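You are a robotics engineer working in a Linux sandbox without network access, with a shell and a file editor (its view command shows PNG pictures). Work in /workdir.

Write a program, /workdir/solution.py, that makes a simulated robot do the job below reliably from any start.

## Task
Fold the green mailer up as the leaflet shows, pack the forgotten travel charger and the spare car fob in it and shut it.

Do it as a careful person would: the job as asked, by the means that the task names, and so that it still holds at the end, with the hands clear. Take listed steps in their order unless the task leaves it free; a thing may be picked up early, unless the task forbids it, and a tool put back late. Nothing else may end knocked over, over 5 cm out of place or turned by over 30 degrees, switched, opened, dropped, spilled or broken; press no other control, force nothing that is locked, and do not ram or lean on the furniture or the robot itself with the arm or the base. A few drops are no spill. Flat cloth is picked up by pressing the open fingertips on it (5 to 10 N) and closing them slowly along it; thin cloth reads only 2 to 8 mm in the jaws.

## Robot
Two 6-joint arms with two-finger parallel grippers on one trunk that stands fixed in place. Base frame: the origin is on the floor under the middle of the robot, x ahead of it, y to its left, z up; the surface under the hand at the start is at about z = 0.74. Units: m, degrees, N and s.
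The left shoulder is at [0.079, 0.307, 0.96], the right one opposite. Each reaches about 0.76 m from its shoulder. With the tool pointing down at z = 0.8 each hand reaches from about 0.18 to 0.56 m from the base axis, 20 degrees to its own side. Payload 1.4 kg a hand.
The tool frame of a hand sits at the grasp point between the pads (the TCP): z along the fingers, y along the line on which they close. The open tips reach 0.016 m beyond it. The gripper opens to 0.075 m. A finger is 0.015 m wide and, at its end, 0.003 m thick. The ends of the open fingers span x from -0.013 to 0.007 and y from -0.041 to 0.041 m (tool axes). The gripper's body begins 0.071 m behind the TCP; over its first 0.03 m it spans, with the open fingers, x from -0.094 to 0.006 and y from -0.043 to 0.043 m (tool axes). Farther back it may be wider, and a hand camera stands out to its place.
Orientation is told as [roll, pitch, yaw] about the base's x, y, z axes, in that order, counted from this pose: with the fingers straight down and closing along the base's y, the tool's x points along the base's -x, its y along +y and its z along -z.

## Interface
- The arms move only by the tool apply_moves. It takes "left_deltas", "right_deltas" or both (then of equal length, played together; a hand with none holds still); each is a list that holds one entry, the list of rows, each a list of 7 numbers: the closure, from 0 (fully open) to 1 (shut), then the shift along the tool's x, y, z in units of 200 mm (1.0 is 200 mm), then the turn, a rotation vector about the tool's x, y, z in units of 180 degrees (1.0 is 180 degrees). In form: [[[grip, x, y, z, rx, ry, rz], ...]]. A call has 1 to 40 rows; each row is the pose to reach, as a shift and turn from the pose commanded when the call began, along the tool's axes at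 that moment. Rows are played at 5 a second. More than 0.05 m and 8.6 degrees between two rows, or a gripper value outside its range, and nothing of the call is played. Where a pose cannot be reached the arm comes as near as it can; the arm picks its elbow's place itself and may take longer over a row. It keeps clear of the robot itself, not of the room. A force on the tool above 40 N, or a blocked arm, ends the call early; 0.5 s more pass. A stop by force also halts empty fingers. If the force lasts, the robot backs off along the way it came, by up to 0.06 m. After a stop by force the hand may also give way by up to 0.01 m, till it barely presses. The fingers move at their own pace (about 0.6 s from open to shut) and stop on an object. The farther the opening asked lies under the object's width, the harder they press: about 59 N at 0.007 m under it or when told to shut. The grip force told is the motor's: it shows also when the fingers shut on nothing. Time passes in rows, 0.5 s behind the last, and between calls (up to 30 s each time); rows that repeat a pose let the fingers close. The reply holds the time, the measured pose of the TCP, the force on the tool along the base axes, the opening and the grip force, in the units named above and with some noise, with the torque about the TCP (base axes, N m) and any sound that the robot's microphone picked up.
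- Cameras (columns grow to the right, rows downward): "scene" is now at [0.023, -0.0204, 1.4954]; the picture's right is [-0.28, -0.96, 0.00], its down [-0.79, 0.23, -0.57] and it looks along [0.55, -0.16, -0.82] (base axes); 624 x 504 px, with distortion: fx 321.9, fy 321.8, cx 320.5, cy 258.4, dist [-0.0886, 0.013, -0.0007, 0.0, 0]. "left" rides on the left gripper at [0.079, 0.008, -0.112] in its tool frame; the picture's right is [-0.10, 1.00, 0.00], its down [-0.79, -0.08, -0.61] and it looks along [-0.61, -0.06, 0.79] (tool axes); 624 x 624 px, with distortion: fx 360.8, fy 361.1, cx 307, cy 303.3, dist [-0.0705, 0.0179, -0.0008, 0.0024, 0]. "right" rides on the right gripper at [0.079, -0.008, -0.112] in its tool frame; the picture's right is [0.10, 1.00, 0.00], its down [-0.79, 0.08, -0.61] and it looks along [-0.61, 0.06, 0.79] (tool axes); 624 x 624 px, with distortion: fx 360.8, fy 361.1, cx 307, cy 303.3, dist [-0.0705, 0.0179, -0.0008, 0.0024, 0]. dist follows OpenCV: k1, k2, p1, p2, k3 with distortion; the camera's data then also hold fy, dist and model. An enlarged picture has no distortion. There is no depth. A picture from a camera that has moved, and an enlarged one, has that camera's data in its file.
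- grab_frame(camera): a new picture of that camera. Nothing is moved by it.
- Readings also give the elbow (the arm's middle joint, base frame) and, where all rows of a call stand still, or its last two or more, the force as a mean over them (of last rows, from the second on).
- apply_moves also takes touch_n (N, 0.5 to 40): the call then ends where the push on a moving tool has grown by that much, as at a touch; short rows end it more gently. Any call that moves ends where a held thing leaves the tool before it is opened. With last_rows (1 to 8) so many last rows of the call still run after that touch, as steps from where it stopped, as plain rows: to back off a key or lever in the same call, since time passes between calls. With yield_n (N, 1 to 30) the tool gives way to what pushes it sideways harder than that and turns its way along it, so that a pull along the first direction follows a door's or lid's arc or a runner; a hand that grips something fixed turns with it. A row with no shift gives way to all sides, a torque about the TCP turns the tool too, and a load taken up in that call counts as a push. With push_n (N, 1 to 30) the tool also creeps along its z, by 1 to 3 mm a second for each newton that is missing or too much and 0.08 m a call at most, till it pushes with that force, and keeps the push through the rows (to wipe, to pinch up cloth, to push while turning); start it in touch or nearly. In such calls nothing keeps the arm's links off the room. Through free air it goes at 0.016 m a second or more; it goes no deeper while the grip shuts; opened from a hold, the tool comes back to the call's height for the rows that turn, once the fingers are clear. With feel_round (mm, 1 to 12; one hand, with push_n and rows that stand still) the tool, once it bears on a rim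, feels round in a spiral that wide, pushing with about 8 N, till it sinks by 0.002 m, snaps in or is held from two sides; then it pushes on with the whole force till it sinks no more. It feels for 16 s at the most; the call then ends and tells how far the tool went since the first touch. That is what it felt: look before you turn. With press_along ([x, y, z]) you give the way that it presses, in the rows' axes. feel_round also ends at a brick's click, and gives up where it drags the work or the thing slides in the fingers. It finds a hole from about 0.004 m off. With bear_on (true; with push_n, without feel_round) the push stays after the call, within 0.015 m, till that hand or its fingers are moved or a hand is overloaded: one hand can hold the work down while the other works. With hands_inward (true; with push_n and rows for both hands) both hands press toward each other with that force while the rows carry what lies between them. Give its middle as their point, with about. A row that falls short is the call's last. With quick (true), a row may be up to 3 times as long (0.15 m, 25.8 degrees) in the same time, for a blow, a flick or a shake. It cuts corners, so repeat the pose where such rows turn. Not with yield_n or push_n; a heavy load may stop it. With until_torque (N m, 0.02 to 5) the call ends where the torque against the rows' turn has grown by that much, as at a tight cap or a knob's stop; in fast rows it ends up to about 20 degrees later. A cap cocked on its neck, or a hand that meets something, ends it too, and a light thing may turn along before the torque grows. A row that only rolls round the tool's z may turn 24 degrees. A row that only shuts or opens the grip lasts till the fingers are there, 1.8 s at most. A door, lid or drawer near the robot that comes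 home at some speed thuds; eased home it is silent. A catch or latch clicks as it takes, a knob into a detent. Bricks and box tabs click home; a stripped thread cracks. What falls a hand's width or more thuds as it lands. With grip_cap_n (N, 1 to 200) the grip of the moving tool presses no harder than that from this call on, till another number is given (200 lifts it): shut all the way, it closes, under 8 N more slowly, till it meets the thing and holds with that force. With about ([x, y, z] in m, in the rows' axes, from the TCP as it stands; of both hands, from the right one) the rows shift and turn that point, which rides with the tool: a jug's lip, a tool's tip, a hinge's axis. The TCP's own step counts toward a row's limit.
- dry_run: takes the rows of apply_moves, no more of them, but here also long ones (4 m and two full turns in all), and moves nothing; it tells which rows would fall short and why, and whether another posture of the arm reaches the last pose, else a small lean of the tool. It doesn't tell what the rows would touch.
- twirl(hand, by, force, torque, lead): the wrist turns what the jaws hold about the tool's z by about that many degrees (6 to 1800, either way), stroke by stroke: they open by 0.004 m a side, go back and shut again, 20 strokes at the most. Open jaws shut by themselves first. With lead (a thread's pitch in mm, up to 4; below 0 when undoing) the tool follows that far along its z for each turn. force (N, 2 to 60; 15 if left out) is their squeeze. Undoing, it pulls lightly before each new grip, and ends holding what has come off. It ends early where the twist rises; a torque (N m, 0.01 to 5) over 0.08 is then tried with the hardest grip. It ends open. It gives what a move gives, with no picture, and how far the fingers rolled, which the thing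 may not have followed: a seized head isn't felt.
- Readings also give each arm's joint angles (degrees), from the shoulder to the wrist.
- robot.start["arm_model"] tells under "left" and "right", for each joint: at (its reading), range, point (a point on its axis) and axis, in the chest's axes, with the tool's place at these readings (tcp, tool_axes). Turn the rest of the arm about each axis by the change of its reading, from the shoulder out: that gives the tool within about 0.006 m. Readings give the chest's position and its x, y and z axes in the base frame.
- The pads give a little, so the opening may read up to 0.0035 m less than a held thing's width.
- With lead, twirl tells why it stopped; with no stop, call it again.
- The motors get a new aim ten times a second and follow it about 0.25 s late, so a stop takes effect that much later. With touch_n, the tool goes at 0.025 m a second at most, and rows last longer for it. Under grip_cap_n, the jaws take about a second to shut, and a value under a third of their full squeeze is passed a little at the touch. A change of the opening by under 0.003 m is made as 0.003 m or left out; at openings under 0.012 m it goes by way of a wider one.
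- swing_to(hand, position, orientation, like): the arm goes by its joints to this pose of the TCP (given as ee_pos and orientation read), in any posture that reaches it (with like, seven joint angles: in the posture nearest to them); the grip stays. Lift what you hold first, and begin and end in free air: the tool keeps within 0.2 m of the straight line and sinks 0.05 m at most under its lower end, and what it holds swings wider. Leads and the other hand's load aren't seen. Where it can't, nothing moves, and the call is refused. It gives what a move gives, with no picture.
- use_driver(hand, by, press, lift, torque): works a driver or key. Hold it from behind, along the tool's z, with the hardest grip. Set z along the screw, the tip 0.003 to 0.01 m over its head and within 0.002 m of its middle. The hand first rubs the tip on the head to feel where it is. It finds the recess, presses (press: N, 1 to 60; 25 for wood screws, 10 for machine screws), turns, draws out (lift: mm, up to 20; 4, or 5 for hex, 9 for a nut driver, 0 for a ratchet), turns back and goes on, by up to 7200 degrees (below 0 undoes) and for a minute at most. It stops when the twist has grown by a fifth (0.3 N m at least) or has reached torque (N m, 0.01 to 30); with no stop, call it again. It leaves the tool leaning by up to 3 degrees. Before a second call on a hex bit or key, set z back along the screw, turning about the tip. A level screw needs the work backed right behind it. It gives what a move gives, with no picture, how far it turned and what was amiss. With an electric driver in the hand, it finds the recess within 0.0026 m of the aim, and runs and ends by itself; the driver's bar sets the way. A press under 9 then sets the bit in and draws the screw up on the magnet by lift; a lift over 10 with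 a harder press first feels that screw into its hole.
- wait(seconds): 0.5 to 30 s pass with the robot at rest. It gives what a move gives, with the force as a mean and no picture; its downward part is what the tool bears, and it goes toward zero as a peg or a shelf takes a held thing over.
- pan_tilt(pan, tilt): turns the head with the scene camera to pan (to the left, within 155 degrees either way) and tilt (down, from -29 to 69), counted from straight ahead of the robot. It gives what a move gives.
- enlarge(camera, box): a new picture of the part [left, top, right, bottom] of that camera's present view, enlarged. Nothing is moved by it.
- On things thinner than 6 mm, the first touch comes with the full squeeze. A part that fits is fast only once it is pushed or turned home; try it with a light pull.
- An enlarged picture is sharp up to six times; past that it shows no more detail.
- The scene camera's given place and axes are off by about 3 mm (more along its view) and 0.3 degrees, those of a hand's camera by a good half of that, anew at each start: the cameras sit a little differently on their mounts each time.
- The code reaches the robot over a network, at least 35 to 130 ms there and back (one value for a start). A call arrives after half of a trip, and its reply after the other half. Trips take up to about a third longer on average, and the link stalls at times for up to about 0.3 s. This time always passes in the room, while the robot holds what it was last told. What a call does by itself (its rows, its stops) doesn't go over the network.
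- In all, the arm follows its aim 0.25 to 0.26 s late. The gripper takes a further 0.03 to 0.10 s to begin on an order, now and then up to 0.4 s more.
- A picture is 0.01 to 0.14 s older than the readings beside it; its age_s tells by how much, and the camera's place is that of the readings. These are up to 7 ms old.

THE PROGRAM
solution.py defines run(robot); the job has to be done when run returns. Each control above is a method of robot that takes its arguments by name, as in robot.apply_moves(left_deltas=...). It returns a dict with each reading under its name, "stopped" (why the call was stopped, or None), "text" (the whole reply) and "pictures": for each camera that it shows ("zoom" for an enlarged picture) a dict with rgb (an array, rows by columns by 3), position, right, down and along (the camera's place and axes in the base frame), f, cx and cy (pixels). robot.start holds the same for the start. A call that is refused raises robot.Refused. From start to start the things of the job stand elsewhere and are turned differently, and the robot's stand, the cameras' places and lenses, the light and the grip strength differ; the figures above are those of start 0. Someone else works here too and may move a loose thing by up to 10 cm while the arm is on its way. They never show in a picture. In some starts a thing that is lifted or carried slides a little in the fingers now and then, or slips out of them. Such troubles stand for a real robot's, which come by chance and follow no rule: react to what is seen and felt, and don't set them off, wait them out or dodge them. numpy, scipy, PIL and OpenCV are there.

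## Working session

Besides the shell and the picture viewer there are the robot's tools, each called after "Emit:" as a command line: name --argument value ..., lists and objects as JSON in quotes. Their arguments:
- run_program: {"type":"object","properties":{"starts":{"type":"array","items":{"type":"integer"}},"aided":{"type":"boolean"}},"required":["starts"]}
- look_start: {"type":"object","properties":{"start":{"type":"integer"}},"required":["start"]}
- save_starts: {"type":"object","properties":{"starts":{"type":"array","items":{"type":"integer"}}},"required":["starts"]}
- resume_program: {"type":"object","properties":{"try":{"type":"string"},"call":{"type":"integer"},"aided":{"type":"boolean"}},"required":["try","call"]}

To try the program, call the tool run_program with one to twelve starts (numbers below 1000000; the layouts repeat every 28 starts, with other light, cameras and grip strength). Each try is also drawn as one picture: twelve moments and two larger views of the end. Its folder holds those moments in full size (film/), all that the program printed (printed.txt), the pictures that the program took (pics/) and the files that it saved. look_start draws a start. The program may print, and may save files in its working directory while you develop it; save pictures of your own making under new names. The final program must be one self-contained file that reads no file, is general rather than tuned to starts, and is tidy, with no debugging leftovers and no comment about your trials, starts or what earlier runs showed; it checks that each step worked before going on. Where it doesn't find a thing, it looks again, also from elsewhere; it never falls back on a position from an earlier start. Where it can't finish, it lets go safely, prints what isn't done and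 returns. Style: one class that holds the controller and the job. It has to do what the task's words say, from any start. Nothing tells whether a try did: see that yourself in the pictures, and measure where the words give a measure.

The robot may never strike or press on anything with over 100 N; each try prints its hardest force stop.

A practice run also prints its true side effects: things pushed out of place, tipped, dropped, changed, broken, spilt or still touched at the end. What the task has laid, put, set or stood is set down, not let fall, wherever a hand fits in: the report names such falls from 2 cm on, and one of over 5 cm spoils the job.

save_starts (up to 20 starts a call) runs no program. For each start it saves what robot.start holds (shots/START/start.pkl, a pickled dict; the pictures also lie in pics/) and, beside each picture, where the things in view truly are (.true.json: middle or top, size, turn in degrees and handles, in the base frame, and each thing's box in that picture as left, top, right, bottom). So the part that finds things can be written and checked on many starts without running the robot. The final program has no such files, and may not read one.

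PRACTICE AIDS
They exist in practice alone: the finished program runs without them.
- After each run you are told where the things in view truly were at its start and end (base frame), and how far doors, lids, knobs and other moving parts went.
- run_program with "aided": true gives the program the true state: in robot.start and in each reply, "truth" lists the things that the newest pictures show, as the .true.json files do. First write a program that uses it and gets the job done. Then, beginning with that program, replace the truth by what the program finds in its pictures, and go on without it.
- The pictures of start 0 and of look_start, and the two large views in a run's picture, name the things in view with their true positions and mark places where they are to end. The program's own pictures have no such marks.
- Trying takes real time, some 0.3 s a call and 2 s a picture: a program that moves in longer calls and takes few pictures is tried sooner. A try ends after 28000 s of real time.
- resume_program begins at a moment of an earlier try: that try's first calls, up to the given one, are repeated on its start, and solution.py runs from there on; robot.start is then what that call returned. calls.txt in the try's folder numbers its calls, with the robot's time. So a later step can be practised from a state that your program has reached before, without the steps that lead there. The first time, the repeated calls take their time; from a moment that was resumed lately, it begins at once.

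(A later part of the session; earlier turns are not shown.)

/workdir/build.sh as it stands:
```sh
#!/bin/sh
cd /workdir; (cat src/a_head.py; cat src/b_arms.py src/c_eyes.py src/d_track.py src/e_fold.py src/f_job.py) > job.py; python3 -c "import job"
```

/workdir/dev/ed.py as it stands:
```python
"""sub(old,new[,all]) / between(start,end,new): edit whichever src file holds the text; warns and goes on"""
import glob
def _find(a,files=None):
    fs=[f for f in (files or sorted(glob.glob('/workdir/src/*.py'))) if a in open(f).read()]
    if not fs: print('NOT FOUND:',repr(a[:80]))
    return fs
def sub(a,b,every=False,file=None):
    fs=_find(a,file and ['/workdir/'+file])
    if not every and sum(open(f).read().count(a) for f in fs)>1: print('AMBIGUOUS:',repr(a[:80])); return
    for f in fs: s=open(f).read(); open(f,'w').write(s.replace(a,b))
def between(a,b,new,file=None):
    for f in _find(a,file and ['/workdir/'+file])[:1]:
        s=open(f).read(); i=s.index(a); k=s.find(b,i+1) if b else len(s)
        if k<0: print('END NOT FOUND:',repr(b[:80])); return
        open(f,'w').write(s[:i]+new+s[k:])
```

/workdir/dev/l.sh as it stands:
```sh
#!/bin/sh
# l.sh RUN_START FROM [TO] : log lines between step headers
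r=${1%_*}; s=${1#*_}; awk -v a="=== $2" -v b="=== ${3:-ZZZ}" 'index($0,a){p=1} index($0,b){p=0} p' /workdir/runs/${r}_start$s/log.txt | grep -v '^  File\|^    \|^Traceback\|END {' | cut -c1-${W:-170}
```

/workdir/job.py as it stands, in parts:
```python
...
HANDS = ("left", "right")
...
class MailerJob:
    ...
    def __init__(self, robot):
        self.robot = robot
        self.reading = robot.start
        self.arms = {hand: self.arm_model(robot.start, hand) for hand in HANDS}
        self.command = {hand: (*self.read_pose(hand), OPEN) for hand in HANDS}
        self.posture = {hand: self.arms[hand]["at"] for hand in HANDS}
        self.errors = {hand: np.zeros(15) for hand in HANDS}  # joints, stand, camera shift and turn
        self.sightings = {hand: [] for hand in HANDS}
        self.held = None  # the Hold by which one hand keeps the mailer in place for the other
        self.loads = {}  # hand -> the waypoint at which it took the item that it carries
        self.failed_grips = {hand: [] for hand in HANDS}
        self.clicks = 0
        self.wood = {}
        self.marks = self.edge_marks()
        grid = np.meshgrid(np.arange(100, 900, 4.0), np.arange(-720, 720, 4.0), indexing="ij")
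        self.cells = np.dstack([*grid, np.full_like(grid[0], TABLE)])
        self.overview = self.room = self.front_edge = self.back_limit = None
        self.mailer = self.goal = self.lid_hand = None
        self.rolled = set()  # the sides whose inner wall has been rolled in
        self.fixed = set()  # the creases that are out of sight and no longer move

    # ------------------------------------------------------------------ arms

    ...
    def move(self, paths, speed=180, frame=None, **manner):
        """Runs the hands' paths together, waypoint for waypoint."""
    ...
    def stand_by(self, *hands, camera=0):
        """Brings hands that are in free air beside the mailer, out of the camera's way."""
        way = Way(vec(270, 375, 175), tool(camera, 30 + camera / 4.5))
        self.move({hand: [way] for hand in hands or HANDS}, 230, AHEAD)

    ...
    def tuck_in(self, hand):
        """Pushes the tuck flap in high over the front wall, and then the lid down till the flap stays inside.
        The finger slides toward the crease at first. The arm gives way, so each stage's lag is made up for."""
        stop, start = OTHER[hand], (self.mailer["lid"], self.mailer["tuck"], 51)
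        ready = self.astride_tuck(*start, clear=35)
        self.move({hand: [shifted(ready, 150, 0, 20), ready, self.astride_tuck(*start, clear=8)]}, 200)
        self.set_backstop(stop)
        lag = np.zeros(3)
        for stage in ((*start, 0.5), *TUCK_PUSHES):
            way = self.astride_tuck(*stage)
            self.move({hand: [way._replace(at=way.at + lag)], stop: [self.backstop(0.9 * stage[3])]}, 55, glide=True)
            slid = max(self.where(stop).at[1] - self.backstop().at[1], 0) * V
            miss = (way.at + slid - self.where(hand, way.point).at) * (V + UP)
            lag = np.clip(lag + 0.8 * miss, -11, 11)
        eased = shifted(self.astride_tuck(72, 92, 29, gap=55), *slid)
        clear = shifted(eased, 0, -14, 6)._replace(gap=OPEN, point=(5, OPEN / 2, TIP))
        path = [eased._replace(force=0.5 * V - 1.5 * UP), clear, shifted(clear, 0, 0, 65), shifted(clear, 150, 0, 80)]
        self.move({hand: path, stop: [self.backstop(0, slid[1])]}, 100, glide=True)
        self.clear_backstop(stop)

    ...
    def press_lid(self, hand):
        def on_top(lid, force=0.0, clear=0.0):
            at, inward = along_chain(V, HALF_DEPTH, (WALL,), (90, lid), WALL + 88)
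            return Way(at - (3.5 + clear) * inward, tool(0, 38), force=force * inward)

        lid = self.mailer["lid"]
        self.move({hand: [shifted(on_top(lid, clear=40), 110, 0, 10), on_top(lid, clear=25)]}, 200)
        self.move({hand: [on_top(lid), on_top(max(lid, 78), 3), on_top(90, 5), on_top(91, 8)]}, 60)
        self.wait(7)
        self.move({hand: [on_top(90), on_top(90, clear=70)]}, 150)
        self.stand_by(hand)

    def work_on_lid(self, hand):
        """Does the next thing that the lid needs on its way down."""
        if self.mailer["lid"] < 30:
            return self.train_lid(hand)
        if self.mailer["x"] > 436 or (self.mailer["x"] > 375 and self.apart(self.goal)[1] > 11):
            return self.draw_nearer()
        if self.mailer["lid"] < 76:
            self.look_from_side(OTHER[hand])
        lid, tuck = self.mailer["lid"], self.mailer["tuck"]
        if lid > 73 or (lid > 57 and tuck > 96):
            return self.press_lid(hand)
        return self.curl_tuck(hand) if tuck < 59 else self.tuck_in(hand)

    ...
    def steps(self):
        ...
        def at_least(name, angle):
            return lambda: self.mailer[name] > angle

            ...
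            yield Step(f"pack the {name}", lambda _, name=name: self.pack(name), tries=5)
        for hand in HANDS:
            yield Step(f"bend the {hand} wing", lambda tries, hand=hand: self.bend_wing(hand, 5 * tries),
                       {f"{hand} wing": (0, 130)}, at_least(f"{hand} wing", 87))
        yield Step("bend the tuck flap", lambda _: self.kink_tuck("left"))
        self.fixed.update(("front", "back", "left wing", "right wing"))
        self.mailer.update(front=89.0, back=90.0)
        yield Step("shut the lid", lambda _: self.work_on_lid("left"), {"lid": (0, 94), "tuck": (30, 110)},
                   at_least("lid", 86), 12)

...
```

Emit:
resume_program --try "071_start4048" --call 507 --aided true

```text
start 4048: the program ran to its end; ended at 666 s after 87 calls; force stops 0; side effects: none; picture: runs/080_start4048/film.png
truly, at the start (base frame, m): green mailer middle [0.386, -0.129, 0.741], turned -84.0 degrees; forgotten travel charger middle [0.536, 0.246, 0.75], turned 26.0 degrees; green mailer inside top [0.39, -0.128, 0.743], turned -84.0 degrees; spare car fob middle [0.486, -0.43, 0.748], turned -79.0 degrees; green mailer right inner wall middle [0.407, -0.331, 0.741], turned to 0.0 degrees (shut 90.0, open 0.0); green mailer right front ear middle [0.309, -0.256, 0.741], turned to -0.0 degrees (shut 90.0, open 0.0); green mailer right wall top middle [0.404, -0.295, 0.741], turned to 0.0 degrees (shut 90.0, open 0.0); green mailer right outer wall middle [0.4, -0.258, 0.741], turned to -0.0 degrees (shut 90.0, open 0.0); green mailer left inner wall middle [0.365, 0.073, 0.741], turned to 0.0 degrees (shut 90.0, open 0.0)
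truly, at the end (base frame, m): green mailer middle [0.406, 0.014, 0.741], turned -92.0 degrees; spare car fob middle [0.411, -0.019, 0.751], turned -2.0 degrees; green mailer left wall top middle [0.41, 0.107, 0.809], turned to 89.9 degrees (shut 90.0, open 0.0); green mailer left front ear middle [0.378, 0.108, 0.774], turned to 89.5 degrees (shut 90.0, open 0.0); green mailer right wall top middle [0.402, -0.079, 0.809], turned to 89.6 degrees (shut 90.0, open 0.0); green mailer left outer wall middle [0.41, 0.11, 0.775], turned to 89.6 degrees (shut 90.0, open 0.0); green mailer left inner wall middle [0.41, 0.103, 0.776], turned to 89.5 degrees (shut 90.0, open 0.0); green mailer right front ear middle [0.37, -0.078, 0.774], turned to 89.5 degrees (shut 90.0, open 0.0)
truly, parts that move: green mailer right inner wall turns from 90 (shut) to 0 (open) degrees: 0 at the start, 0 to 89.8 on the way, 89.8 at the end; green mailer right front ear turns from 90 (shut) to 0 (open) degrees: -0 at the start, -0 to 89.5 on the way, 89.5 at the end; green mailer right wall top turns from 90 (shut) to 0 (open) degrees: 0 at the start, 0 to 89.9 on the way, 89.6 at the end; green mailer right outer wall turns from 90 (shut) to 0 (open) degrees: -0 at the start, -0 to 89.6 on the way, 89.6 at the end; green mailer left inner wall turns from 90 (shut) to 0 (open) degrees: 0 at the start, 0 to 89.5 on the way, 89.5 at the end; green mailer left lid wing turns from 90 (shut) to 0 (open) degrees: 95 at the start, 94.9 to 95 on the way, 94.9 at the end; green mailer right lid wing turns from 90 (shut) to 0 (open) degrees: 94.3 at the start, 94.1 to 94.3 on the way, 94.1 at the end; green mailer left wall top turns from 90 (shut) to 0 (open) degrees: 90.1 at the start, 89.9 to 90.1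 on the way, 89.9 at the end
The mailer is folded, packed and shut.
```

```bash
cd /workdir; W=130 dev/l.sh 080_4048 "shut the lid" | awk '/SIDE/{n++} n>=2' | tail -n +7
```

```text
[559 t625]  l[0,-55,99] e[1,1,1] F[-4,1,1] r[-10,64,48] e[0,-3,0] F[1,-1,0] |  y13 L50 T103
[561 t626]  l[0,-43,104] e[1,3,0] F[-1,0,1] r[-10,64,48] e[0,-4,-1] F[3,-1,0] |  L47 T121
[563 t628]  l[0,-48,94] e[0,3,2] F[0,-1,2] r[-10,64,48] e[0,-4,-1] F[0,-1,1] |  L53
[565 t629]  l[0,-51,81] e[-1,2,2] F[0,0,2] r[-10,64,48] e[0,-3,-2] F[4,1,-1] |  L60 T119
[567 t630]   !! stopped in row 2 (left hand): the held thing left the tool; the commanded pose is now the measured one
[569 t632]  l[0,-51,73] e[-1,5,5] F[2,-1,2] r[-10,64,48] e[0,-2,-2] F[1,1,0] |  L64 T123
[571 t633]  l[0,-55,67] e[-1,7,6] F[1,0,2] r[-10,64,48] e[1,-2,-2] F[1,0,-2] |  L68
[573 t634]  l[0,-61,65] e[0,6,3] F[1,-1,2] r[-10,64,48] e[1,-3,-2] F[1,0,-1] |  L74 T118 charger[409, 47, -2, 13]
[575 t635]  l[0,-65,69] e[3,1,-2] F[2,-1,1] r[-10,64,48] e[1,-2,-1] F[0,0,0] |  L80 T98
[577 t639]  l[150,-72,162] e[1,-2,-4] F[1,0,-1] r[-10,64,48] e[1,-2,-1] F[0,0,0] | 
[579 t641]  r[160,100,120] e[-1,-2,0] F[3,0,1] | 
[581 t642]  l[270,375,175] e[1,-2,2] F[-2,0,0] r[270,375,175] e[1,0,2] F[2,0,1] | 
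[582 t642] LOOK(2.1s) x407(+0.4) y7(-6.4) yaw-93(-0.6) L84(+4) T83(-15)
[584 t647]  l[0,-27,108] e[1,-3,-3] F[-2,1,0] | 
[586 t649]  l[0,-31,72] e[4,-4,-2] F[0,0,10] |  x406 L91 T88 fob[411, -19, -2, 11]
[589 t658]  l[0,-30,144] e[1,-3,-6] F[1,1,-1] | 
[591 t660]  l[270,375,175] e[3,-3,1] F[-1,0,-2] | 
[592 t660] LOOK(2.2s) x406(+0.5) y7(-6.9) yaw-93(-0.7) L94(+3) T83(-6)
[594 t666]  l[490,290,200] e[0,0,3] F[1,2,0] r[490,290,200] e[-1,0,1] F[-1,0,0] | 
```

```bash
cd /workdir; for f in runs/0{57,60,61,62,63,64,68,71}*/log.txt; do awk '/=== shut the lid/{p=1} p' $f 2>/dev/null | grep LOOK | grep -o " L[0-9]*([-+0-9]*)" ; done | awk -F'[L(]' '$2>70' | sort | uniq -c | tr '\n' ' '; grep -n -A3 "^TUCK_PUSHES" src/a_head.py; grep -n -B2 "^TUCK_PUSHES" src/a_head.py
```

```text
      1  L72(+12)       1  L73(+5)       1  L80(+3)       1  L84(+6)       2  L92(+0)      22  L94(+3)       1  L95(+3)       1  L95(+4) 181:TUCK_PUSHES = ((49, 73, 48, 1.3), (54, 84, 48, 2), (52, 97, 43, 2.6, 62), (50, 111, 38, 2.8, 46, 0.3),
182-               (56, 111, 38, 1.8, 46, 1.2), (63, 111, 37, 1, 46, 2.2), (69, 110, 34, 0.6, 43, 2.8),
183-               (73, 107, 30, 0.5, 42, 3.2), (75, 100, 27, 0.2, 43, 3.5), (74, 91, 28, 0, 50, 3.2))
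184-DOUBLED = {"front ear": 90, "back ear": 90, "outer": 90, "rim": 82, "inner": 98}
179-# The stages in which the tuck flap is pushed in: the angles of the lid and the flap, the near finger's distance
180-# from the crease, the hand's push on the flap, the jaws' gap, and the far finger's push down on the lid.
181:TUCK_PUSHES = ((49, 73, 48, 1.3), (54, 84, 48, 2), (52, 97, 43, 2.6, 62), (50, 111, 38, 2.8, 46, 0.3),
```

```bash
cd /workdir; PYTHONPATH=dev python3 - <<'X'
from ed import *
sub('''        self.fixed = set()  # the creases that are out of sight and no longer move
''','''        self.fixed = set()  # the creases that are out of sight and no longer move
        self.lid_pressed = False  # whether pressing it home is the last thing that was done to the lid
''')
sub('''        self.move({hand: [on_top(90), on_top(90, clear=70)]}, 150)
        self.stand_by(hand)
''','''        self.move({hand: [on_top(90), on_top(90, clear=70)]}, 150)
        self.stand_by(hand)
        self.lid_pressed = True
''')
sub('''        """Does the next thing that the lid needs on its way down."""
''','''        """Does the next thing that the lid needs on its way down."""
        self.lid_pressed = False
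''')
sub('''at_least("lid", 86), 12)''','''lambda: self.lid_pressed and self.mailer["lid"] > 88, 12)''')
sub('''        The finger slides toward the crease at first. The arm gives way, so each stage's lag is made up for."""''',
'''        The finger slides toward the crease at first, and at last lets the flap out against the wall while the
        lid is still held. The arm gives way, so each stage's lag is made up for."""''')
sub('''        self.failed_grips = {hand: [] for hand in HANDS}
''','''        self.failed_grips = {hand: [] for hand in HANDS}  # waypoints at which taking an item did not work
''')
X
./build.sh; cp job.py solution.py; awk 'length>120' job.py; python3 -m pyflakes job.py 2>/dev/null; diff tmp/fallback_069.py job.py | grep -c '^[<>]'; OMP_NUM_THREADS=1 timeout 500 python3 dev/fake.py 1,17,13 2>&1 | tail -8 | cut -c1-200; cp -r src tmp/src_081
```

```text
65
  17 raise the front wall [7/13] arms tip/fin 18@12
  17 raise the front wall [8/7] arms tip/fin 23@0
The mailer is folded, packed and shut.
17 t544 edge 332.0 802.0 (8, 'clear the fob out of the way', 2) ['take cl cam90 lean45 at(638,25,28)', 'parked [616. 252.]', 'take fr cam165 lean30 at(550,-478,73)', 'parked [ 532. -468.]', 'take cl c
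  13 raise the front wall [7/13] arms fin/tip 20@12
  13 raise the front wall [8/7] arms fin/tip 24@0
The mailer is folded, packed and shut.
13 t513 edge 196.0 666.0 (8, 'raise the back wall', 6) ['take fr cam180 lean30 at(528,-344,-66)', 'parked [ 568. -336.]', 'take cl cam-90 lean30 at(268,414,-12)', 'take fr cam0 lean30 at(568,-336,-183
```

Emit:
run_program --starts '[5041,5043,5045,5047,5049,5050,5051,5052,5053,5054,5056,5057]'

```text
start 5041: the program ran to its end; ended at 617 s after 534 calls; force stops 0; side effects: none; picture: runs/081_start5041/film.png
truly, at the start (base frame, m): green mailer middle [0.464, -0.056, 0.741], turned -115.0 degrees; forgotten travel charger middle [0.629, 0.214, 0.75], turned 74.0 degrees; green mailer inside top [0.468, -0.058, 0.743], turned -115.0 degrees; spare car fob middle [0.567, -0.364, 0.748], turned -41.0 degrees; green mailer right inner wall middle [0.377, -0.24, 0.741], turned to 0.0 degrees (shut 90.0, open 0.0); green mailer right wall top middle [0.393, -0.207, 0.741], turned to 0.0 degrees (shut 90.0, open 0.0); green mailer left front ear middle [0.434, 0.089, 0.741], turned to -0.0 degrees (shut 90.0, open 0.0); green mailer right outer wall middle [0.408, -0.174, 0.741], turned to -0.0 degrees (shut 90.0, open 0.0)
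truly, at the end (base frame, m): green mailer middle [0.408, 0.001, 0.741], turned -95.0 degrees; forgotten travel charger middle [0.412, 0.032, 0.753], turned 84.0 degrees; green mailer right wall top middle [0.399, -0.092, 0.809], turned to 89.9 degrees (shut 90.0, open 0.0); green mailer left wall top middle [0.416, 0.094, 0.809], turned to 89.9 degrees (shut 90.0, open 0.0); green mailer right front ear middle [0.367, -0.089, 0.774], turned to 89.5 degrees (shut 90.0, open 0.0); green mailer right outer wall middle [0.399, -0.095, 0.775], turned to 89.6 degrees (shut 90.0, open 0.0); green mailer left front ear middle [0.384, 0.097, 0.774], turned to 89.5 degrees (shut 90.0, open 0.0)
truly, parts that move: green mailer right inner wall turns from 90 (shut) to 0 (open) degrees: 0 at the start, 0 to 110.3 on the way, 89.5 at the end; green mailer right wall top turns from 90 (shut) to 0 (open) degrees: 0 at the start, 0 to 98.9 on the way, 89.9 at the end; green mailer left front ear turns from 90 (shut) to 0 (open) degrees: -0 at the start, -6.6 to 144.1 on the way, 89.5 at the end; green mailer right outer wall turns from 90 (shut) to 0 (open) degrees: -0 at the start, -0.8 to 90.4 on the way, 89.6 at the end; green mailer right back ear turns from 90 (shut) to 0 (open) degrees: 0 at the start, -6.9 to 162 on the way, 89.5 at the end; green mailer right front ear turns from 90 (shut) to 0 (open) degrees: -0 at the start, -6.6 to 147.7 on the way, 89.5 at the end; green mailer right lid wing turns from 90 (shut) to 0 (open) degrees: 0 at the start, -0.7 to 162.3 on the way, 94.6 at the end; green mailer front wall turns from 90 (shut) to 0 (open) degrees: 0 at the start, 0 to 138.2 on the way, 89.3 at the end
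The mailer is folded, packed and shut.

start 5043: the program ran to its end; ended at 635 s after 584 calls; force stops 0; side effects: none; picture: runs/081_start5043/film.png
truly, at the start (base frame, m): green mailer middle [0.445, -0.028, 0.741], turned -143.0 degrees; forgotten travel charger middle [0.351, 0.211, 0.75], turned -21.0 degrees; green mailer inside top [0.447, -0.031, 0.743], turned -143.0 degrees; spare car fob middle [0.343, -0.315, 0.748], turned -114.0 degrees; green mailer right back ear middle [0.404, -0.171, 0.741], turned to 0.0 degrees (shut 90.0, open 0.0); green mailer right wall top middle [0.312, -0.128, 0.741], turned to 0.0 degrees (shut 90.0, open 0.0); green mailer right inner wall middle [0.283, -0.15, 0.741], turned to 0.0 degrees (shut 90.0, open 0.0); green mailer right outer wall middle [0.341, -0.106, 0.741], turned to -0.0 degrees (shut 90.0, open 0.0); green mailer right lid wing middle [0.466, -0.238, 0.741], turned to 0.0 degrees (shut 90.0, open 0.0); green mailer front wall middle [0.39, 0.045, 0.741], turned to 0.0 degrees (shut 90.0, open 0.0); green mailer right front ear middle [0.296, -0.027, 0.741], turned to -0.0 degrees (shut 90.0, open 0.0); green mailer back wall middle [0.5, -0.101, 0.741], turned to -0.0 degrees (shut 90.0, open 0.0); green mailer lid middle [0.553, -0.172, 0.741], turned to -0.0 degrees (shut 90.0, open 0.0); green mailer left front ear middle [0.486, 0.115, 0.741], turned to -0.0 degrees (shut 90.0, open 0.0); green mailer tuck flap middle [0.605, -0.241, 0.741], turned to -0.0 degrees (shut 90.0, open 0.0); green mailer left outer wall middle [0.549, 0.05, 0.741], turned to -0.0 degrees (shut 90.0, open 0.0)
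truly, at the end (base frame, m): green mailer middle [0.413, -0.002, 0.741], turned -93.0 degrees; forgotten travel charger middle [0.415, 0.031, 0.753], turned -4.0 degrees; green mailer right wall top middle [0.408, -0.095, 0.809], turned to 90.0 degrees (shut 90.0, open 0.0); green mailer left wall top middle [0.419, 0.091, 0.809], turned to 90.3 degrees (shut 90.0, open 0.0); green mailer left front ear middle [0.387, 0.093, 0.774], turned to 89.5 degrees (shut 90.0, open 0.0); green mailer right front ear middle [0.375, -0.093, 0.774], turned to 89.5 degrees (shut 90.0, open 0.0); green mailer right outer wall middle [0.407, -0.099, 0.775], turned to 89.6 degrees (shut 90.0, open 0.0)
truly, parts that move: green mailer right back ear turns from 90 (shut) to 0 (open) degrees: 0 at the start, -7.1 to 164.2 on the way, 89.5 at the end; green mailer right wall top turns from 90 (shut) to 0 (open) degrees: 0 at the start, -0.1 to 98.1 on the way, 90 at the end; green mailer right inner wall turns from 90 (shut) to 0 (open) degrees: 0 at the start, 0 to 112.2 on the way, 89.4 at the end; green mailer right outer wall turns from 90 (shut) to 0 (open) degrees: -0 at the start, -0 to 90.4 on the way, 89.6 at the end; green mailer right lid wing turns from 90 (shut) to 0 (open) degrees: 0 at the start, 0 to 162.3 on the way, 94.2 at the end; green mailer front wall turns from 90 (shut) to 0 (open) degrees: 0 at the start, 0 to 139 on the way, 89.3 at the end; green mailer right front ear turns from 90 (shut) to 0 (open) degrees: -0 at the start, -8.3 to 146.1 on the way, 89.5 at the end; green mailer back wall turns from 90 (shut) to 0 (open) degrees: -0 at the start, -0 to 138.4 on the way, 91.1 at the end
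The mailer is folded, packed and shut.

start 5045: the program ran to its end; ended at 674 s after 618 calls; force stops 0; side effects: none; picture: runs/081_start5045/film.png
truly, at the start (base frame, m): green mailer middle [0.43, -0.08, 0.741], turned -148.0 degrees; forgotten travel charger middle [0.49, 0.214, 0.75], turned -128.0 degrees; green mailer inside top [0.432, -0.084, 0.743], turned -148.0 degrees; spare car fob middle [0.42, -0.434, 0.748], turned -151.0 degrees; green mailer right back ear middle [0.377, -0.219, 0.741], turned to 0.0 degrees (shut 90.0, open 0.0); green mailer right lid wing middle [0.432, -0.292, 0.741], turned to 0.0 degrees (shut 90.0, open 0.0); green mailer right outer wall middle [0.32, -0.149, 0.741], turned to -0.0 degrees (shut 90.0, open 0.0); green mailer right wall top middle [0.289, -0.169, 0.741], turned to 0.0 degrees (shut 90.0, open 0.0); green mailer right inner wall middle [0.258, -0.188, 0.741], turned to 0.0 degrees (shut 90.0, open 0.0); green mailer back wall middle [0.478, -0.158, 0.741], turned to -0.0 degrees (shut 90.0, open 0.0); green mailer lid middle [0.526, -0.234, 0.741], turned to -0.0 degrees (shut 90.0, open 0.0); green mailer tuck flap middle [0.571, -0.306, 0.741], turned to -0.0 degrees (shut 90.0, open 0.0); green mailer right front ear middle [0.282, -0.067, 0.741], turned to -0.0 degrees (shut 90.0, open 0.0); green mailer front wall middle [0.382, -0.003, 0.741], turned to 0.0 degrees (shut 90.0, open 0.0); green mailer left lid wing middle [0.619, -0.176, 0.741], turned to 0.0 degrees (shut 90.0, open 0.0); green mailer left back ear middle [0.578, -0.094, 0.741], turned to 0.0 degrees (shut 90.0, open 0.0)
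truly, at the end (base frame, m): green mailer middle [0.416, -0.002, 0.741], turned -93.0 degrees; forgotten travel charger middle [0.417, 0.029, 0.753], turned 177.0 degrees; green mailer right wall top middle [0.412, -0.095, 0.809], turned to 90.3 degrees (shut 90.0, open 0.0); green mailer right front ear middle [0.379, -0.094, 0.774], turned to 89.5 degrees (shut 90.0, open 0.0); green mailer right outer wall middle [0.412, -0.099, 0.775], turned to 89.6 degrees (shut 90.0, open 0.0); green mailer left wall top middle [0.42, 0.091, 0.809], turned to 87.6 degrees (shut 90.0, open 0.0); green mailer right inner wall middle [0.412, -0.091, 0.775], turned to 89.1 degrees (shut 90.0, open 0.0); green mailer left front ear middle [0.388, 0.092, 0.774], turned to 89.5 degrees (shut 90.0, open 0.0)
truly, parts that move: green mailer right back ear turns from 90 (shut) to 0 (open) degrees: 0 at the start, -6.2 to 159.7 on the way, 89.5 at the end; green mailer right lid wing turns from 90 (shut) to 0 (open) degrees: 0 at the start, 0 to 160.8 on the way, 92.8 at the end; green mailer right outer wall turns from 90 (shut) to 0 (open) degrees: -0 at the start, -0 to 90.4 on the way, 89.6 at the end; green mailer right wall top turns from 90 (shut) to 0 (open) degrees: 0 at the start, 0 to 98.9 on the way, 90.3 at the end; green mailer right inner wall turns from 90 (shut) to 0 (open) degrees: 0 at the start, 0 to 106.2 on the way, 89.1 at the end; green mailer back wall turns from 90 (shut) to 0 (open) degrees: -0 at the start, -0 to 138 on the way, 91.1 at the end; green mailer lid turns from 90 (shut) to 0 (open) degrees: -0 at the start, -2.4 to 91.3 on the way, 91.2 at the end; green mailer tuck flap turns from 90 (shut) to 0 (open) degrees: -0 at the start, -0 to 126.7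 on the way, 88.4 at the end
clear the charger out of the way: the charger is no longer where it was seen
The mailer is folded, packed and shut.

start 5047: the program ran to its end; ended at 657 s after 558 calls; force stops 0; side effects: none; picture: runs/081_start5047/film.png
truly, at the start (base frame, m): green mailer middle [0.368, -0.037, 0.741], turned -80.0 degrees; forgotten travel charger middle [0.396, 0.297, 0.75], turned 69.0 degrees; green mailer inside top [0.372, -0.036, 0.743], turned -80.0 degrees; spare car fob middle [0.586, -0.313, 0.748], turned 134.0 degrees; green mailer left outer wall middle [0.345, 0.091, 0.741], turned to -0.0 degrees (shut 90.0, open 0.0); green mailer left wall top middle [0.338, 0.127, 0.741], turned to 0.0 degrees (shut 90.0, open 0.0); green mailer left inner wall middle [0.331, 0.163, 0.741], turned to 0.0 degrees (shut 90.0, open 0.0); green mailer left front ear middle [0.258, 0.064, 0.741], turned to -0.0 degrees (shut 90.0, open 0.0); green mailer left back ear middle [0.435, 0.096, 0.741], turned to 0.0 degrees (shut 90.0, open 0.0); green mailer front wall middle [0.279, -0.053, 0.741], turned to 0.0 degrees (shut 90.0, open 0.0); green mailer back wall middle [0.458, -0.02, 0.741], turned to -0.0 degrees (shut 90.0, open 0.0); green mailer left lid wing middle [0.526, 0.104, 0.741], turned to 0.0 degrees (shut 90.0, open 0.0); green mailer lid middle [0.546, -0.004, 0.741], turned to -0.0 degrees (shut 90.0, open 0.0); green mailer right front ear middle [0.301, -0.17, 0.741], turned to -0.0 degrees (shut 90.0, open 0.0); green mailer right outer wall middle [0.392, -0.165, 0.741], turned to -0.0 degrees (shut 90.0, open 0.0); green mailer right back ear middle [0.478, -0.137, 0.741], turned to 0.0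 degrees (shut 90.0, open 0.0)
truly, at the end (base frame, m): green mailer middle [0.393, 0.007, 0.741], turned -93.0 degrees; forgotten travel charger middle [0.401, 0.04, 0.753], turned -3.0 degrees; green mailer left wall top middle [0.398, 0.1, 0.809], turned to 90.2 degrees (shut 90.0, open 0.0); green mailer left front ear middle [0.366, 0.101, 0.774], turned to 89.5 degrees (shut 90.0, open 0.0); green mailer right wall top middle [0.389, -0.086, 0.809], turned to 89.7 degrees (shut 90.0, open 0.0); green mailer left outer wall middle [0.398, 0.103, 0.775], turned to 89.6 degrees (shut 90.0, open 0.0); green mailer left inner wall middle [0.398, 0.096, 0.776], turned to 89.2 degrees (shut 90.0, open 0.0); green mailer right front ear middle [0.357, -0.085, 0.774], turned to 89.5 degrees (shut 90.0, open 0.0); green mailer right outer wall middle [0.389, -0.09, 0.775], turned to 89.6 degrees (shut 90.0, open 0.0); green mailer left lid wing middle [0.399, 0.09, 0.781], turned to 94.6 degrees (shut 90.0, open 0.0)
truly, parts that move: green mailer left outer wall turns from 90 (shut) to 0 (open) degrees: -0 at the start, -0 to 90.4 on the way, 89.6 at the end; green mailer left wall top turns from 90 (shut) to 0 (open) degrees: 0 at the start, -0.1 to 98.9 on the way, 90.2 at the end; green mailer left inner wall turns from 90 (shut) to 0 (open) degrees: 0 at the start, 0 to 110.6 on the way, 89.2 at the end; green mailer left front ear turns from 90 (shut) to 0 (open) degrees: -0 at the start, -9.9 to 146.5 on the way, 89.5 at the end; green mailer left back ear turns from 90 (shut) to 0 (open) degrees: 0 at the start, -7.3 to 160.3 on the way, 89.5 at the end; green mailer front wall turns from 90 (shut) to 0 (open) degrees: 0 at the start, 0 to 139.8 on the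 way, 89.2 at the end; green mailer back wall turns from 90 (shut) to 0 (open) degrees: -0 at the start, -0 to 138.5 on the way, 91.1 at the end; green mailer left lid wing turns from 90 (shut) to 0 (open) degrees: 0 at the start, 0 to 162.7 on the way, 94.6 at the end
The mailer is folded, packed and shut.

start 5049: the program ran to its end; ended at 637 s after 576 calls; force stops 0; side effects: none; picture: runs/081_start5049/film.png
truly, at the start (base frame, m): green mailer middle [0.447, 0.078, 0.741], turned -161.0 degrees; forgotten travel charger middle [0.361, 0.289, 0.75], turned -93.0 degrees; green mailer inside top [0.448, 0.074, 0.743], turned -161.0 degrees; spare car fob middle [0.422, -0.286, 0.748], turned -141.0 degrees; green mailer front wall middle [0.418, 0.164, 0.741], turned to 0.0 degrees (shut 90.0, open 0.0); green mailer right back ear middle [0.364, -0.045, 0.741], turned to 0.0 degrees (shut 90.0, open 0.0); green mailer right front ear middle [0.306, 0.124, 0.741], turned to -0.0 degrees (shut 90.0, open 0.0); green mailer right lid wing middle [0.402, -0.129, 0.741], turned to 0.0 degrees (shut 90.0, open 0.0); green mailer right wall top middle [0.289, 0.024, 0.741], turned to -0.0 degrees (shut 90.0, open 0.0); green mailer right inner wall middle [0.255, 0.012, 0.741], turned to -0.0 degrees (shut 90.0, open 0.0); green mailer right outer wall middle [0.324, 0.036, 0.741], turned to -0.0 degrees (shut 90.0, open 0.0); green mailer left front ear middle [0.53, 0.201, 0.741], turned to -0.0 degrees (shut 90.0, open 0.0); green mailer back wall middle [0.477, -0.008, 0.741], turned to -0.0 degrees (shut 90.0, open 0.0); green mailer lid middle [0.506, -0.093, 0.741], turned to -0.0 degrees (shut 90.0, open 0.0); green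 mailer left outer wall middle [0.57, 0.12, 0.741], turned to -0.0 degrees (shut 90.0, open 0.0); green mailer tuck flap middle [0.534, -0.174, 0.741], turned to -0.0 degrees (shut 90.0, open 0.0)
truly, at the end (base frame, m): green mailer middle [0.381, 0.001, 0.741], turned -96.0 degrees; forgotten travel charger middle [0.384, 0.035, 0.753], turned -6.0 degrees; green mailer right wall top middle [0.372, -0.092, 0.809], turned to 89.9 degrees (shut 90.0, open 0.0); green mailer left wall top middle [0.39, 0.093, 0.809], turned to 89.5 degrees (shut 90.0, open 0.0); green mailer right outer wall middle [0.372, -0.095, 0.775], turned to 89.6 degrees (shut 90.0, open 0.0); green mailer left front ear middle [0.358, 0.097, 0.774], turned to 89.5 degrees (shut 90.0, open 0.0); green mailer right front ear middle [0.34, -0.089, 0.774], turned to 89.5 degrees (shut 90.0, open 0.0); green mailer left outer wall middle [0.391, 0.097, 0.775], turned to 89.6 degrees (shut 90.0, open 0.0); green mailer right inner wall middle [0.372, -0.088, 0.776], turned to 89.5 degrees (shut 90.0, open 0.0); green mailer right lid wing middle [0.374, -0.083, 0.781], turned to 91.2 degrees (shut 90.0, open 0.0)
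truly, parts that move: green mailer front wall turns from 90 (shut) to 0 (open) degrees: 0 at the start, 0 to 138.7 on the way, 89.3 at the end; green mailer right back ear turns from 90 (shut) to 0 (open) degrees: 0 at the start, -7.7 to 161.5 on the way, 89.5 at the end; green mailer right front ear turns from 90 (shut) to 0 (open) degrees: -0 at the start, -7.6 to 147.6 on the way, 89.5 at the end; green mailer right lid wing turns from 90 (shut) to 0 (open) degrees: 0 at the start, 0 to 165.6 on the way, 91.2 at the end; green mailer right wall top turns from 90 (shut) to 0 (open) degrees: -0 at the start, -0.1 to 98.2 on the way, 89.9 at the end; green mailer right inner wall turns from 90 (shut) to 0 (open) degrees: -0 at the start, -0 to 110.1 on the way, 89.5 at the end; green mailer right outer wall turns from 90 (shut) to 0 (open) degrees: -0 at the start, -0.1 to 90.4 on the way, 89.6 at the end; green mailer left front ear turns from 90 (shut) to 0 (open) degrees: -0 at the start, -7.6 to 146.4 on the way, 89.5 at the end
The mailer is folded, packed and shut.

start 5050: the program ran to its end; ended at 715 s after 652 calls; force stops 0; side effects: none; picture: runs/081_start5050/film.png
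truly, at the start (base frame, m): green mailer middle [0.489, 0.017, 0.741], turned 27.0 degrees; forgotten travel charger middle [0.493, 0.335, 0.75], turned 0.0 degrees; green mailer inside top [0.487, 0.021, 0.743], turned 27.0 degrees; spare car fob middle [0.575, -0.195, 0.748], turned -44.0 degrees; green mailer tuck flap middle [0.366, 0.253, 0.741], turned to -0.0 degrees (shut 90.0, open 0.0); green mailer left front ear middle [0.425, -0.117, 0.741], turned to -0.0 degrees (shut 90.0, open 0.0); green mailer lid middle [0.406, 0.177, 0.741], turned to -0.0 degrees (shut 90.0, open 0.0); green mailer left inner wall middle [0.309, -0.077, 0.741], turned to -0.0 degrees (shut 90.0, open 0.0); green mailer left lid wing middle [0.308, 0.127, 0.741], turned to 0.0 degrees (shut 90.0, open 0.0); green mailer right lid wing middle [0.503, 0.228, 0.741], turned to 0.0 degrees (shut 90.0, open 0.0)
truly, at the end (base frame, m): green mailer middle [0.377, -0.003, 0.741], turned -93.0 degrees; forgotten travel charger middle [0.38, 0.035, 0.753], turned -3.0 degrees; green mailer right wall top middle [0.372, -0.096, 0.809], turned to 88.8 degrees (shut 90.0, open 0.0); green mailer left wall top middle [0.382, 0.09, 0.809], turned to 90.1 degrees (shut 90.0, open 0.0); green mailer right outer wall middle [0.372, -0.1, 0.775], turned to 89.6 degrees (shut 90.0, open 0.0); green mailer right front ear middle [0.34, -0.094, 0.774], turned to 89.5 degrees (shut 90.0, open 0.0); green mailer left front ear middle [0.35, 0.092, 0.774], turned to 89.5 degrees (shut 90.0, open 0.0); green mailer right inner wall middle [0.372, -0.092, 0.776], turned to 90.6 degrees (shut 90.0, open 0.0); green mailer left outer wall middle [0.383, 0.093, 0.775], turned to 89.6 degrees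 (shut 90.0, open 0.0); green mailer right lid wing middle [0.374, -0.086, 0.781], turned to 94.8 degrees (shut 90.0, open 0.0); green mailer left inner wall middle [0.382, 0.086, 0.776], turned to 89.2 degrees (shut 90.0, open 0.0)
truly, parts that move: green mailer tuck flap turns from 90 (shut) to 0 (open) degrees: -0 at the start, -0 to 116.3 on the way, 88.3 at the end; green mailer left front ear turns from 90 (shut) to 0 (open) degrees: -0 at the start, -8 to 148.6 on the way, 89.5 at the end; green mailer lid turns from 90 (shut) to 0 (open) degrees: -0 at the start, -2.1 to 91.3 on the way, 91.3 at the end; green mailer left inner wall turns from 90 (shut) to 0 (open) degrees: -0 at the start, -0 to 107.3 on the way, 89.2 at the end; green mailer left lid wing turns from 90 (shut) to 0 (open) degrees: 0 at the start, -0.3 to 161.8 on the way, 94.2 at the end; green mailer right lid wing turns from 90 (shut) to 0 (open) degrees: 0 at the start, 0 to 163.5 on the way, 94.8 at the end; green mailer left wall top turns from 90 (shut) to 0 (open) degrees: -0 at the start, -0 to 98.1 on the way, 90.1 at the end; green mailer left outer wall turns from 90 (shut) to 0 (open) degrees: -0 at the start, -0.6 to 90.4 on the way, 89.6 at the end
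clear the charger out of the way: the charger is no longer where it was seen
roll in the right side: the side wall jams
The mailer is folded, packed and shut.

start 5051: the program ran to its end; ended at 668 s after 569 calls; force stops 0; side effects: none; picture: runs/081_start5051/film.png
truly, at the start (base frame, m): green mailer middle [0.439, -0.16, 0.741], turned -8.0 degrees; forgotten travel charger middle [0.406, 0.252, 0.75], turned 158.0 degrees; green mailer inside top [0.439, -0.156, 0.743], turned -8.0 degrees; spare car fob middle [0.465, -0.537, 0.748], turned -128.0 degrees; green mailer left front ear middle [0.309, -0.233, 0.741], turned to -0.0 degrees (shut 90.0, open 0.0); green mailer left lid wing middle [0.355, 0.034, 0.741], turned to 0.0 degrees (shut 90.0, open 0.0); green mailer left back ear middle [0.334, -0.055, 0.741], turned to 0.0 degrees (shut 90.0, open 0.0); green mailer left outer wall middle [0.31, -0.142, 0.741], turned to -0.0 degrees (shut 90.0, open 0.0); green mailer left wall top middle [0.274, -0.137, 0.741], turned to -0.0 degrees (shut 90.0, open 0.0); green mailer front wall middle [0.426, -0.25, 0.741], turned to 0.0 degrees (shut 90.0, open 0.0); green mailer left inner wall middle [0.238, -0.132, 0.741], turned to -0.0 degrees (shut 90.0, open 0.0); green mailer lid middle [0.464, 0.018, 0.741], turned to -0.0 degrees (shut 90.0, open 0.0); green mailer back wall middle [0.452, -0.07, 0.741], turned to -0.0 degrees (shut 90.0, open 0.0); green mailer tuck flap middle [0.476, 0.103, 0.741], turned to -0.0 degrees (shut 90.0, open 0.0); green mailer right front ear middle [0.544, -0.266, 0.741], turned to -0.0 degrees (shut 90.0, open 0.0); green mailer right lid wing middle [0.573, 0.003, 0.741], turned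 to 0.0 degrees (shut 90.0, open 0.0)
truly, at the end (base frame, m): green mailer middle [0.406, -0.002, 0.741], turned -93.0 degrees; forgotten travel charger middle [0.408, 0.029, 0.753], turned 178.0 degrees; green mailer right wall top middle [0.401, -0.095, 0.809], turned to 89.8 degrees (shut 90.0, open 0.0); green mailer right front ear middle [0.369, -0.094, 0.774], turned to 89.5 degrees (shut 90.0, open 0.0); green mailer left wall top middle [0.411, 0.091, 0.809], turned to 90.0 degrees (shut 90.0, open 0.0); green mailer right outer wall middle [0.401, -0.099, 0.775], turned to 89.6 degrees (shut 90.0, open 0.0); green mailer left front ear middle [0.378, 0.092, 0.774], turned to 89.5 degrees (shut 90.0, open 0.0); green mailer right inner wall middle [0.401, -0.092, 0.776], turned to 89.6 degrees (shut 90.0, open 0.0)
truly, parts that move: green mailer left front ear turns from 90 (shut) to 0 (open) degrees: -0 at the start, -6.2 to 147.9 on the way, 89.5 at the end; green mailer left lid wing turns from 90 (shut) to 0 (open) degrees: 0 at the start, 0 to 161.8 on the way, 94.1 at the end; green mailer left back ear turns from 90 (shut) to 0 (open) degrees: 0 at the start, -8.1 to 161.1 on the way, 89.5 at the end; green mailer left outer wall turns from 90 (shut) to 0 (open) degrees: -0 at the start, -0 to 90.4 on the way, 89.6 at the end; green mailer left wall top turns from 90 (shut) to 0 (open) degrees: -0 at the start, -0 to 98.1 on the way, 90 at the end; green mailer front wall turns from 90 (shut) to 0 (open) degrees: 0 at the start, 0 to 138 on the way, 89.2 at the end; green mailer left inner wall turns from 90 (shut) to 0 (open) degrees: -0 at the start, -0 to 109.6 on the way, 89.4 at the end; green mailer lid turns from 90 (shut) to 0 (open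) degrees: -0 at the start, -1.5 to 91.3 on the way, 91.2 at the end
The mailer is folded, packed and shut.

start 5052: the program ran to its end; ended at 659 s after 577 calls; force stops 0; side effects: none; picture: runs/081_start5052/film.png
truly, at the start (base frame, m): green mailer middle [0.409, -0.007, 0.741], turned -144.0 degrees; forgotten travel charger middle [0.509, 0.227, 0.75], turned -105.0 degrees; green mailer inside top [0.412, -0.011, 0.743], turned -144.0 degrees; spare car fob middle [0.37, -0.562, 0.748], turned 93.0 degrees; green mailer front wall middle [0.355, 0.066, 0.741], turned to 0.0 degrees (shut 90.0, open 0.0); green mailer right front ear middle [0.261, -0.006, 0.741], turned to -0.0 degrees (shut 90.0, open 0.0); green mailer left front ear middle [0.451, 0.135, 0.741], turned to -0.0 degrees (shut 90.0, open 0.0); green mailer right outer wall middle [0.305, -0.085, 0.741], turned to -0.0 degrees (shut 90.0, open 0.0); green mailer right wall top middle [0.275, -0.107, 0.741], turned to -0.0 degrees (shut 90.0, open 0.0); green mailer left outer wall middle [0.514, 0.07, 0.741], turned to -0.0 degrees (shut 90.0, open 0.0); green mailer back wall middle [0.463, -0.081, 0.741], turned to -0.0 degrees (shut 90.0, open 0.0); green mailer right inner wall middle [0.246, -0.128, 0.741], turned to 0.0 degrees (shut 90.0, open 0.0); green mailer left wall top middle [0.543, 0.092, 0.741], turned to 0.0 degrees (shut 90.0, open 0.0); green mailer right back ear middle [0.367, -0.15, 0.741], turned to 0.0 degrees (shut 90.0, open 0.0); green mailer left back ear middle [0.558, -0.009, 0.741], turned to 0.0 degrees (shut 90.0, open 0.0); green mailer left inner wall middle [0.573, 0.113, 0.741], turned to 0.0 degrees (shut 90.0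, open 0.0)
truly, at the end (base frame, m): green mailer middle [0.389, -0.002, 0.741], turned -93.0 degrees; forgotten travel charger middle [0.39, 0.032, 0.753], turned 177.0 degrees; green mailer right wall top middle [0.385, -0.095, 0.809], turned to 90.3 degrees (shut 90.0, open 0.0); green mailer right front ear middle [0.353, -0.093, 0.774], turned to 89.5 degrees (shut 90.0, open 0.0); green mailer right outer wall middle [0.385, -0.098, 0.775], turned to 89.6 degrees (shut 90.0, open 0.0); green mailer left wall top middle [0.394, 0.091, 0.809], turned to 89.6 degrees (shut 90.0, open 0.0); green mailer left front ear middle [0.362, 0.093, 0.774], turned to 89.5 degrees (shut 90.0, open 0.0); green mailer right inner wall middle [0.385, -0.091, 0.776], turned to 89.1 degrees (shut 90.0, open 0.0); green mailer left outer wall middle [0.394, 0.095, 0.775], turned to 89.6 degrees (shut 90.0, open 0.0); green mailer right lid wing middle [0.386, -0.085, 0.781], turned to 94.2 degrees (shut 90.0, open 0.0)
truly, parts that move: green mailer front wall turns from 90 (shut) to 0 (open) degrees: 0 at the start, 0 to 140.5 on the way, 89.3 at the end; green mailer right front ear turns from 90 (shut) to 0 (open) degrees: -0 at the start, -11.3 to 148.7 on the way, 89.5 at the end; green mailer left front ear turns from 90 (shut) to 0 (open) degrees: -0 at the start, -11.3 to 148.3 on the way, 89.5 at the end; green mailer right outer wall turns from 90 (shut) to 0 (open) degrees: -0 at the start, -0 to 90.4 on the way, 89.6 at the end; green mailer right wall top turns from 90 (shut) to 0 (open) degrees: -0 at the start, -0 to 98.2 on the way, 90.3 at the end; green mailer left outer wall turns from 90 (shut) to 0 (open) degrees: -0 at the start, -0 to 90.9 on the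 way, 89.6 at the end; green mailer back wall turns from 90 (shut) to 0 (open) degrees: -0 at the start, -0 to 138.5 on the way, 91.1 at the end; green mailer right inner wall turns from 90 (shut) to 0 (open) degrees: 0 at the start, 0 to 107.3 on the way, 89.1 at the end
The mailer is folded, packed and shut.

start 5053: the program ran to its end; ended at 631 s after 554 calls; force stops 0; side effects: none; picture: runs/081_start5053/film.png
truly, at the start (base frame, m): green mailer middle [0.448, 0.016, 0.741], turned -12.0 degrees; forgotten travel charger middle [0.268, 0.414, 0.75], turned -12.0 degrees; green mailer inside top [0.449, 0.02, 0.743], turned -12.0 degrees; spare car fob middle [0.528, -0.344, 0.748], turned -66.0 degrees; green mailer left front ear middle [0.314, -0.048, 0.741], turned to -0.0 degrees (shut 90.0, open 0.0); green mailer front wall middle [0.43, -0.073, 0.741], turned to 0.0 degrees (shut 90.0, open 0.0); green mailer left back ear middle [0.35, 0.128, 0.741], turned to 0.0 degrees (shut 90.0, open 0.0); green mailer left lid wing middle [0.377, 0.215, 0.741], turned to 0.0 degrees (shut 90.0, open 0.0); green mailer left wall top middle [0.284, 0.05, 0.741], turned to 0.0 degrees (shut 90.0, open 0.0); green mailer left inner wall middle [0.249, 0.057, 0.741], turned to 0.0 degrees (shut 90.0, open 0.0); green mailer left outer wall middle [0.321, 0.043, 0.741], turned to -0.0 degrees (shut 90.0, open 0.0); green mailer back wall middle [0.466, 0.106, 0.741], turned to -0.0 degrees (shut 90.0, open 0.0); green mailer lid middle [0.484, 0.193, 0.741], turned to -0.0 degrees (shut 90.0, open 0.0); green mailer right front ear middle [0.546, -0.096, 0.741], turned to -0.0 degrees (shut 90.0, open 0.0); green mailer tuck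 flap middle [0.502, 0.277, 0.741], turned to -0.0 degrees (shut 90.0, open 0.0); green mailer right outer wall middle [0.575, -0.01, 0.741], turned to -0.0 degrees (shut 90.0, open 0.0)
truly, at the end (base frame, m): green mailer middle [0.396, -0.003, 0.741], turned -93.0 degrees; forgotten travel charger middle [0.4, 0.029, 0.753], turned -93.0 degrees; green mailer right wall top middle [0.391, -0.096, 0.809], turned to 89.9 degrees (shut 90.0, open 0.0); green mailer right front ear middle [0.359, -0.095, 0.774], turned to 89.5 degrees (shut 90.0, open 0.0); green mailer right outer wall middle [0.391, -0.1, 0.775], turned to 89.6 degrees (shut 90.0, open 0.0); green mailer left wall top middle [0.401, 0.09, 0.809], turned to 90.1 degrees (shut 90.0, open 0.0); green mailer left front ear middle [0.369, 0.091, 0.774], turned to 89.5 degrees (shut 90.0, open 0.0); green mailer right inner wall middle [0.391, -0.093, 0.776], turned to 89.5 degrees (shut 90.0, open 0.0)
truly, parts that move: green mailer left front ear turns from 90 (shut) to 0 (open) degrees: -0 at the start, -9.6 to 148.8 on the way, 89.5 at the end; green mailer front wall turns from 90 (shut) to 0 (open) degrees: 0 at the start, 0 to 139.6 on the way, 89.3 at the end; green mailer left back ear turns from 90 (shut) to 0 (open) degrees: 0 at the start, -7.2 to 159.8 on the way, 89.5 at the end; green mailer left lid wing turns from 90 (shut) to 0 (open) degrees: 0 at the start, -0.2 to 160.2 on the way, 93.3 at the end; green mailer left wall top turns from 90 (shut) to 0 (open) degrees: 0 at the start, 0 to 98.3 on the way, 90.1 at the end; green mailer left inner wall turns from 90 (shut) to 0 (open) degrees: 0 at the start, 0 to 108.1 on the way, 89.3 at the end; green mailer left outer wall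 turns from 90 (shut) to 0 (open) degrees: -0 at the start, -0 to 90.4 on the way, 89.6 at the end; green mailer back wall turns from 90 (shut) to 0 (open) degrees: -0 at the start, -0 to 138.5 on the way, 91.1 at the end
The mailer is folded, packed and shut.

start 5054: the program ran to its end; ended at 652 s after 592 calls; force stops 0; side effects: none; picture: runs/081_start5054/film.png
truly, at the start (base frame, m): green mailer middle [0.467, -0.071, 0.741], turned -103.0 degrees; forgotten travel charger middle [0.533, 0.368, 0.75], turned 134.0 degrees; green mailer inside top [0.471, -0.072, 0.743], turned -103.0 degrees; spare car fob middle [0.59, -0.334, 0.748], turned -120.0 degrees; green mailer right inner wall middle [0.421, -0.268, 0.741], turned to 0.0 degrees (shut 90.0, open 0.0); green mailer right wall top middle [0.429, -0.233, 0.741], turned to 0.0 degrees (shut 90.0, open 0.0); green mailer right front ear middle [0.353, -0.165, 0.741], turned to -0.0 degrees (shut 90.0, open 0.0); green mailer right outer wall middle [0.437, -0.197, 0.741], turned to -0.0 degrees (shut 90.0, open 0.0)
truly, at the end (base frame, m): green mailer middle [0.384, -0.005, 0.741], turned -95.0 degrees; forgotten travel charger middle [0.388, 0.026, 0.753], turned 175.0 degrees; green mailer right wall top middle [0.376, -0.098, 0.809], turned to 90.0 degrees (shut 90.0, open 0.0); green mailer right outer wall middle [0.376, -0.101, 0.775], turned to 89.6 degrees (shut 90.0, open 0.0); green mailer left wall top middle [0.393, 0.088, 0.809], turned to 89.6 degrees (shut 90.0, open 0.0); green mailer right front ear middle [0.344, -0.095, 0.774], turned to 89.5 degrees (shut 90.0, open 0.0); green mailer left front ear middle [0.361, 0.091, 0.774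], turned to 89.5 degrees (shut 90.0, open 0.0); green mailer right inner wall middle [0.377, -0.094, 0.776], turned to 89.4 degrees (shut 90.0, open 0.0); green mailer right lid wing middle [0.378, -0.088, 0.781], turned to 93.2 degrees (shut 90.0, open 0.0); green mailer left outer wall middle [0.393, 0.091, 0.775], turned to 89.6 degrees (shut 90.0, open 0.0)
truly, parts that move: green mailer right inner wall turns from 90 (shut) to 0 (open) degrees: 0 at the start, 0 to 108 on the way, 89.4 at the end; green mailer right wall top turns from 90 (shut) to 0 (open) degrees: 0 at the start, 0 to 98.1 on the way, 90 at the end; green mailer right front ear turns from 90 (shut) to 0 (open) degrees: -0 at the start, -8.3 to 147.5 on the way, 89.5 at the end; green mailer right outer wall turns from 90 (shut) to 0 (open) degrees: -0 at the start, -0.8 to 90.4 on the way, 89.6 at the end; green mailer right back ear turns from 90 (shut) to 0 (open) degrees: 0 at the start, -6.6 to 160.1 on the way, 89.5 at the end; green mailer left front ear turns from 90 (shut) to 0 (open) degrees: -0 at the start, -8.3 to 146.2 on the way, 89.5 at the end; green mailer left outer wall turns from 90 (shut) to 0 (open) degrees: -0 at the start, -0 to 90.9 on the way, 89.6 at the end; green mailer front wall turns from 90 (shut) to 0 (open) degrees: 0 at the start, 0 to 139 on the way, 89.3 at the end
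The mailer is folded, packed and shut.

start 5056: the program ran to its end; ended at 651 s after 600 calls; force stops 0; side effects: none; picture: runs/081_start5056/film.png
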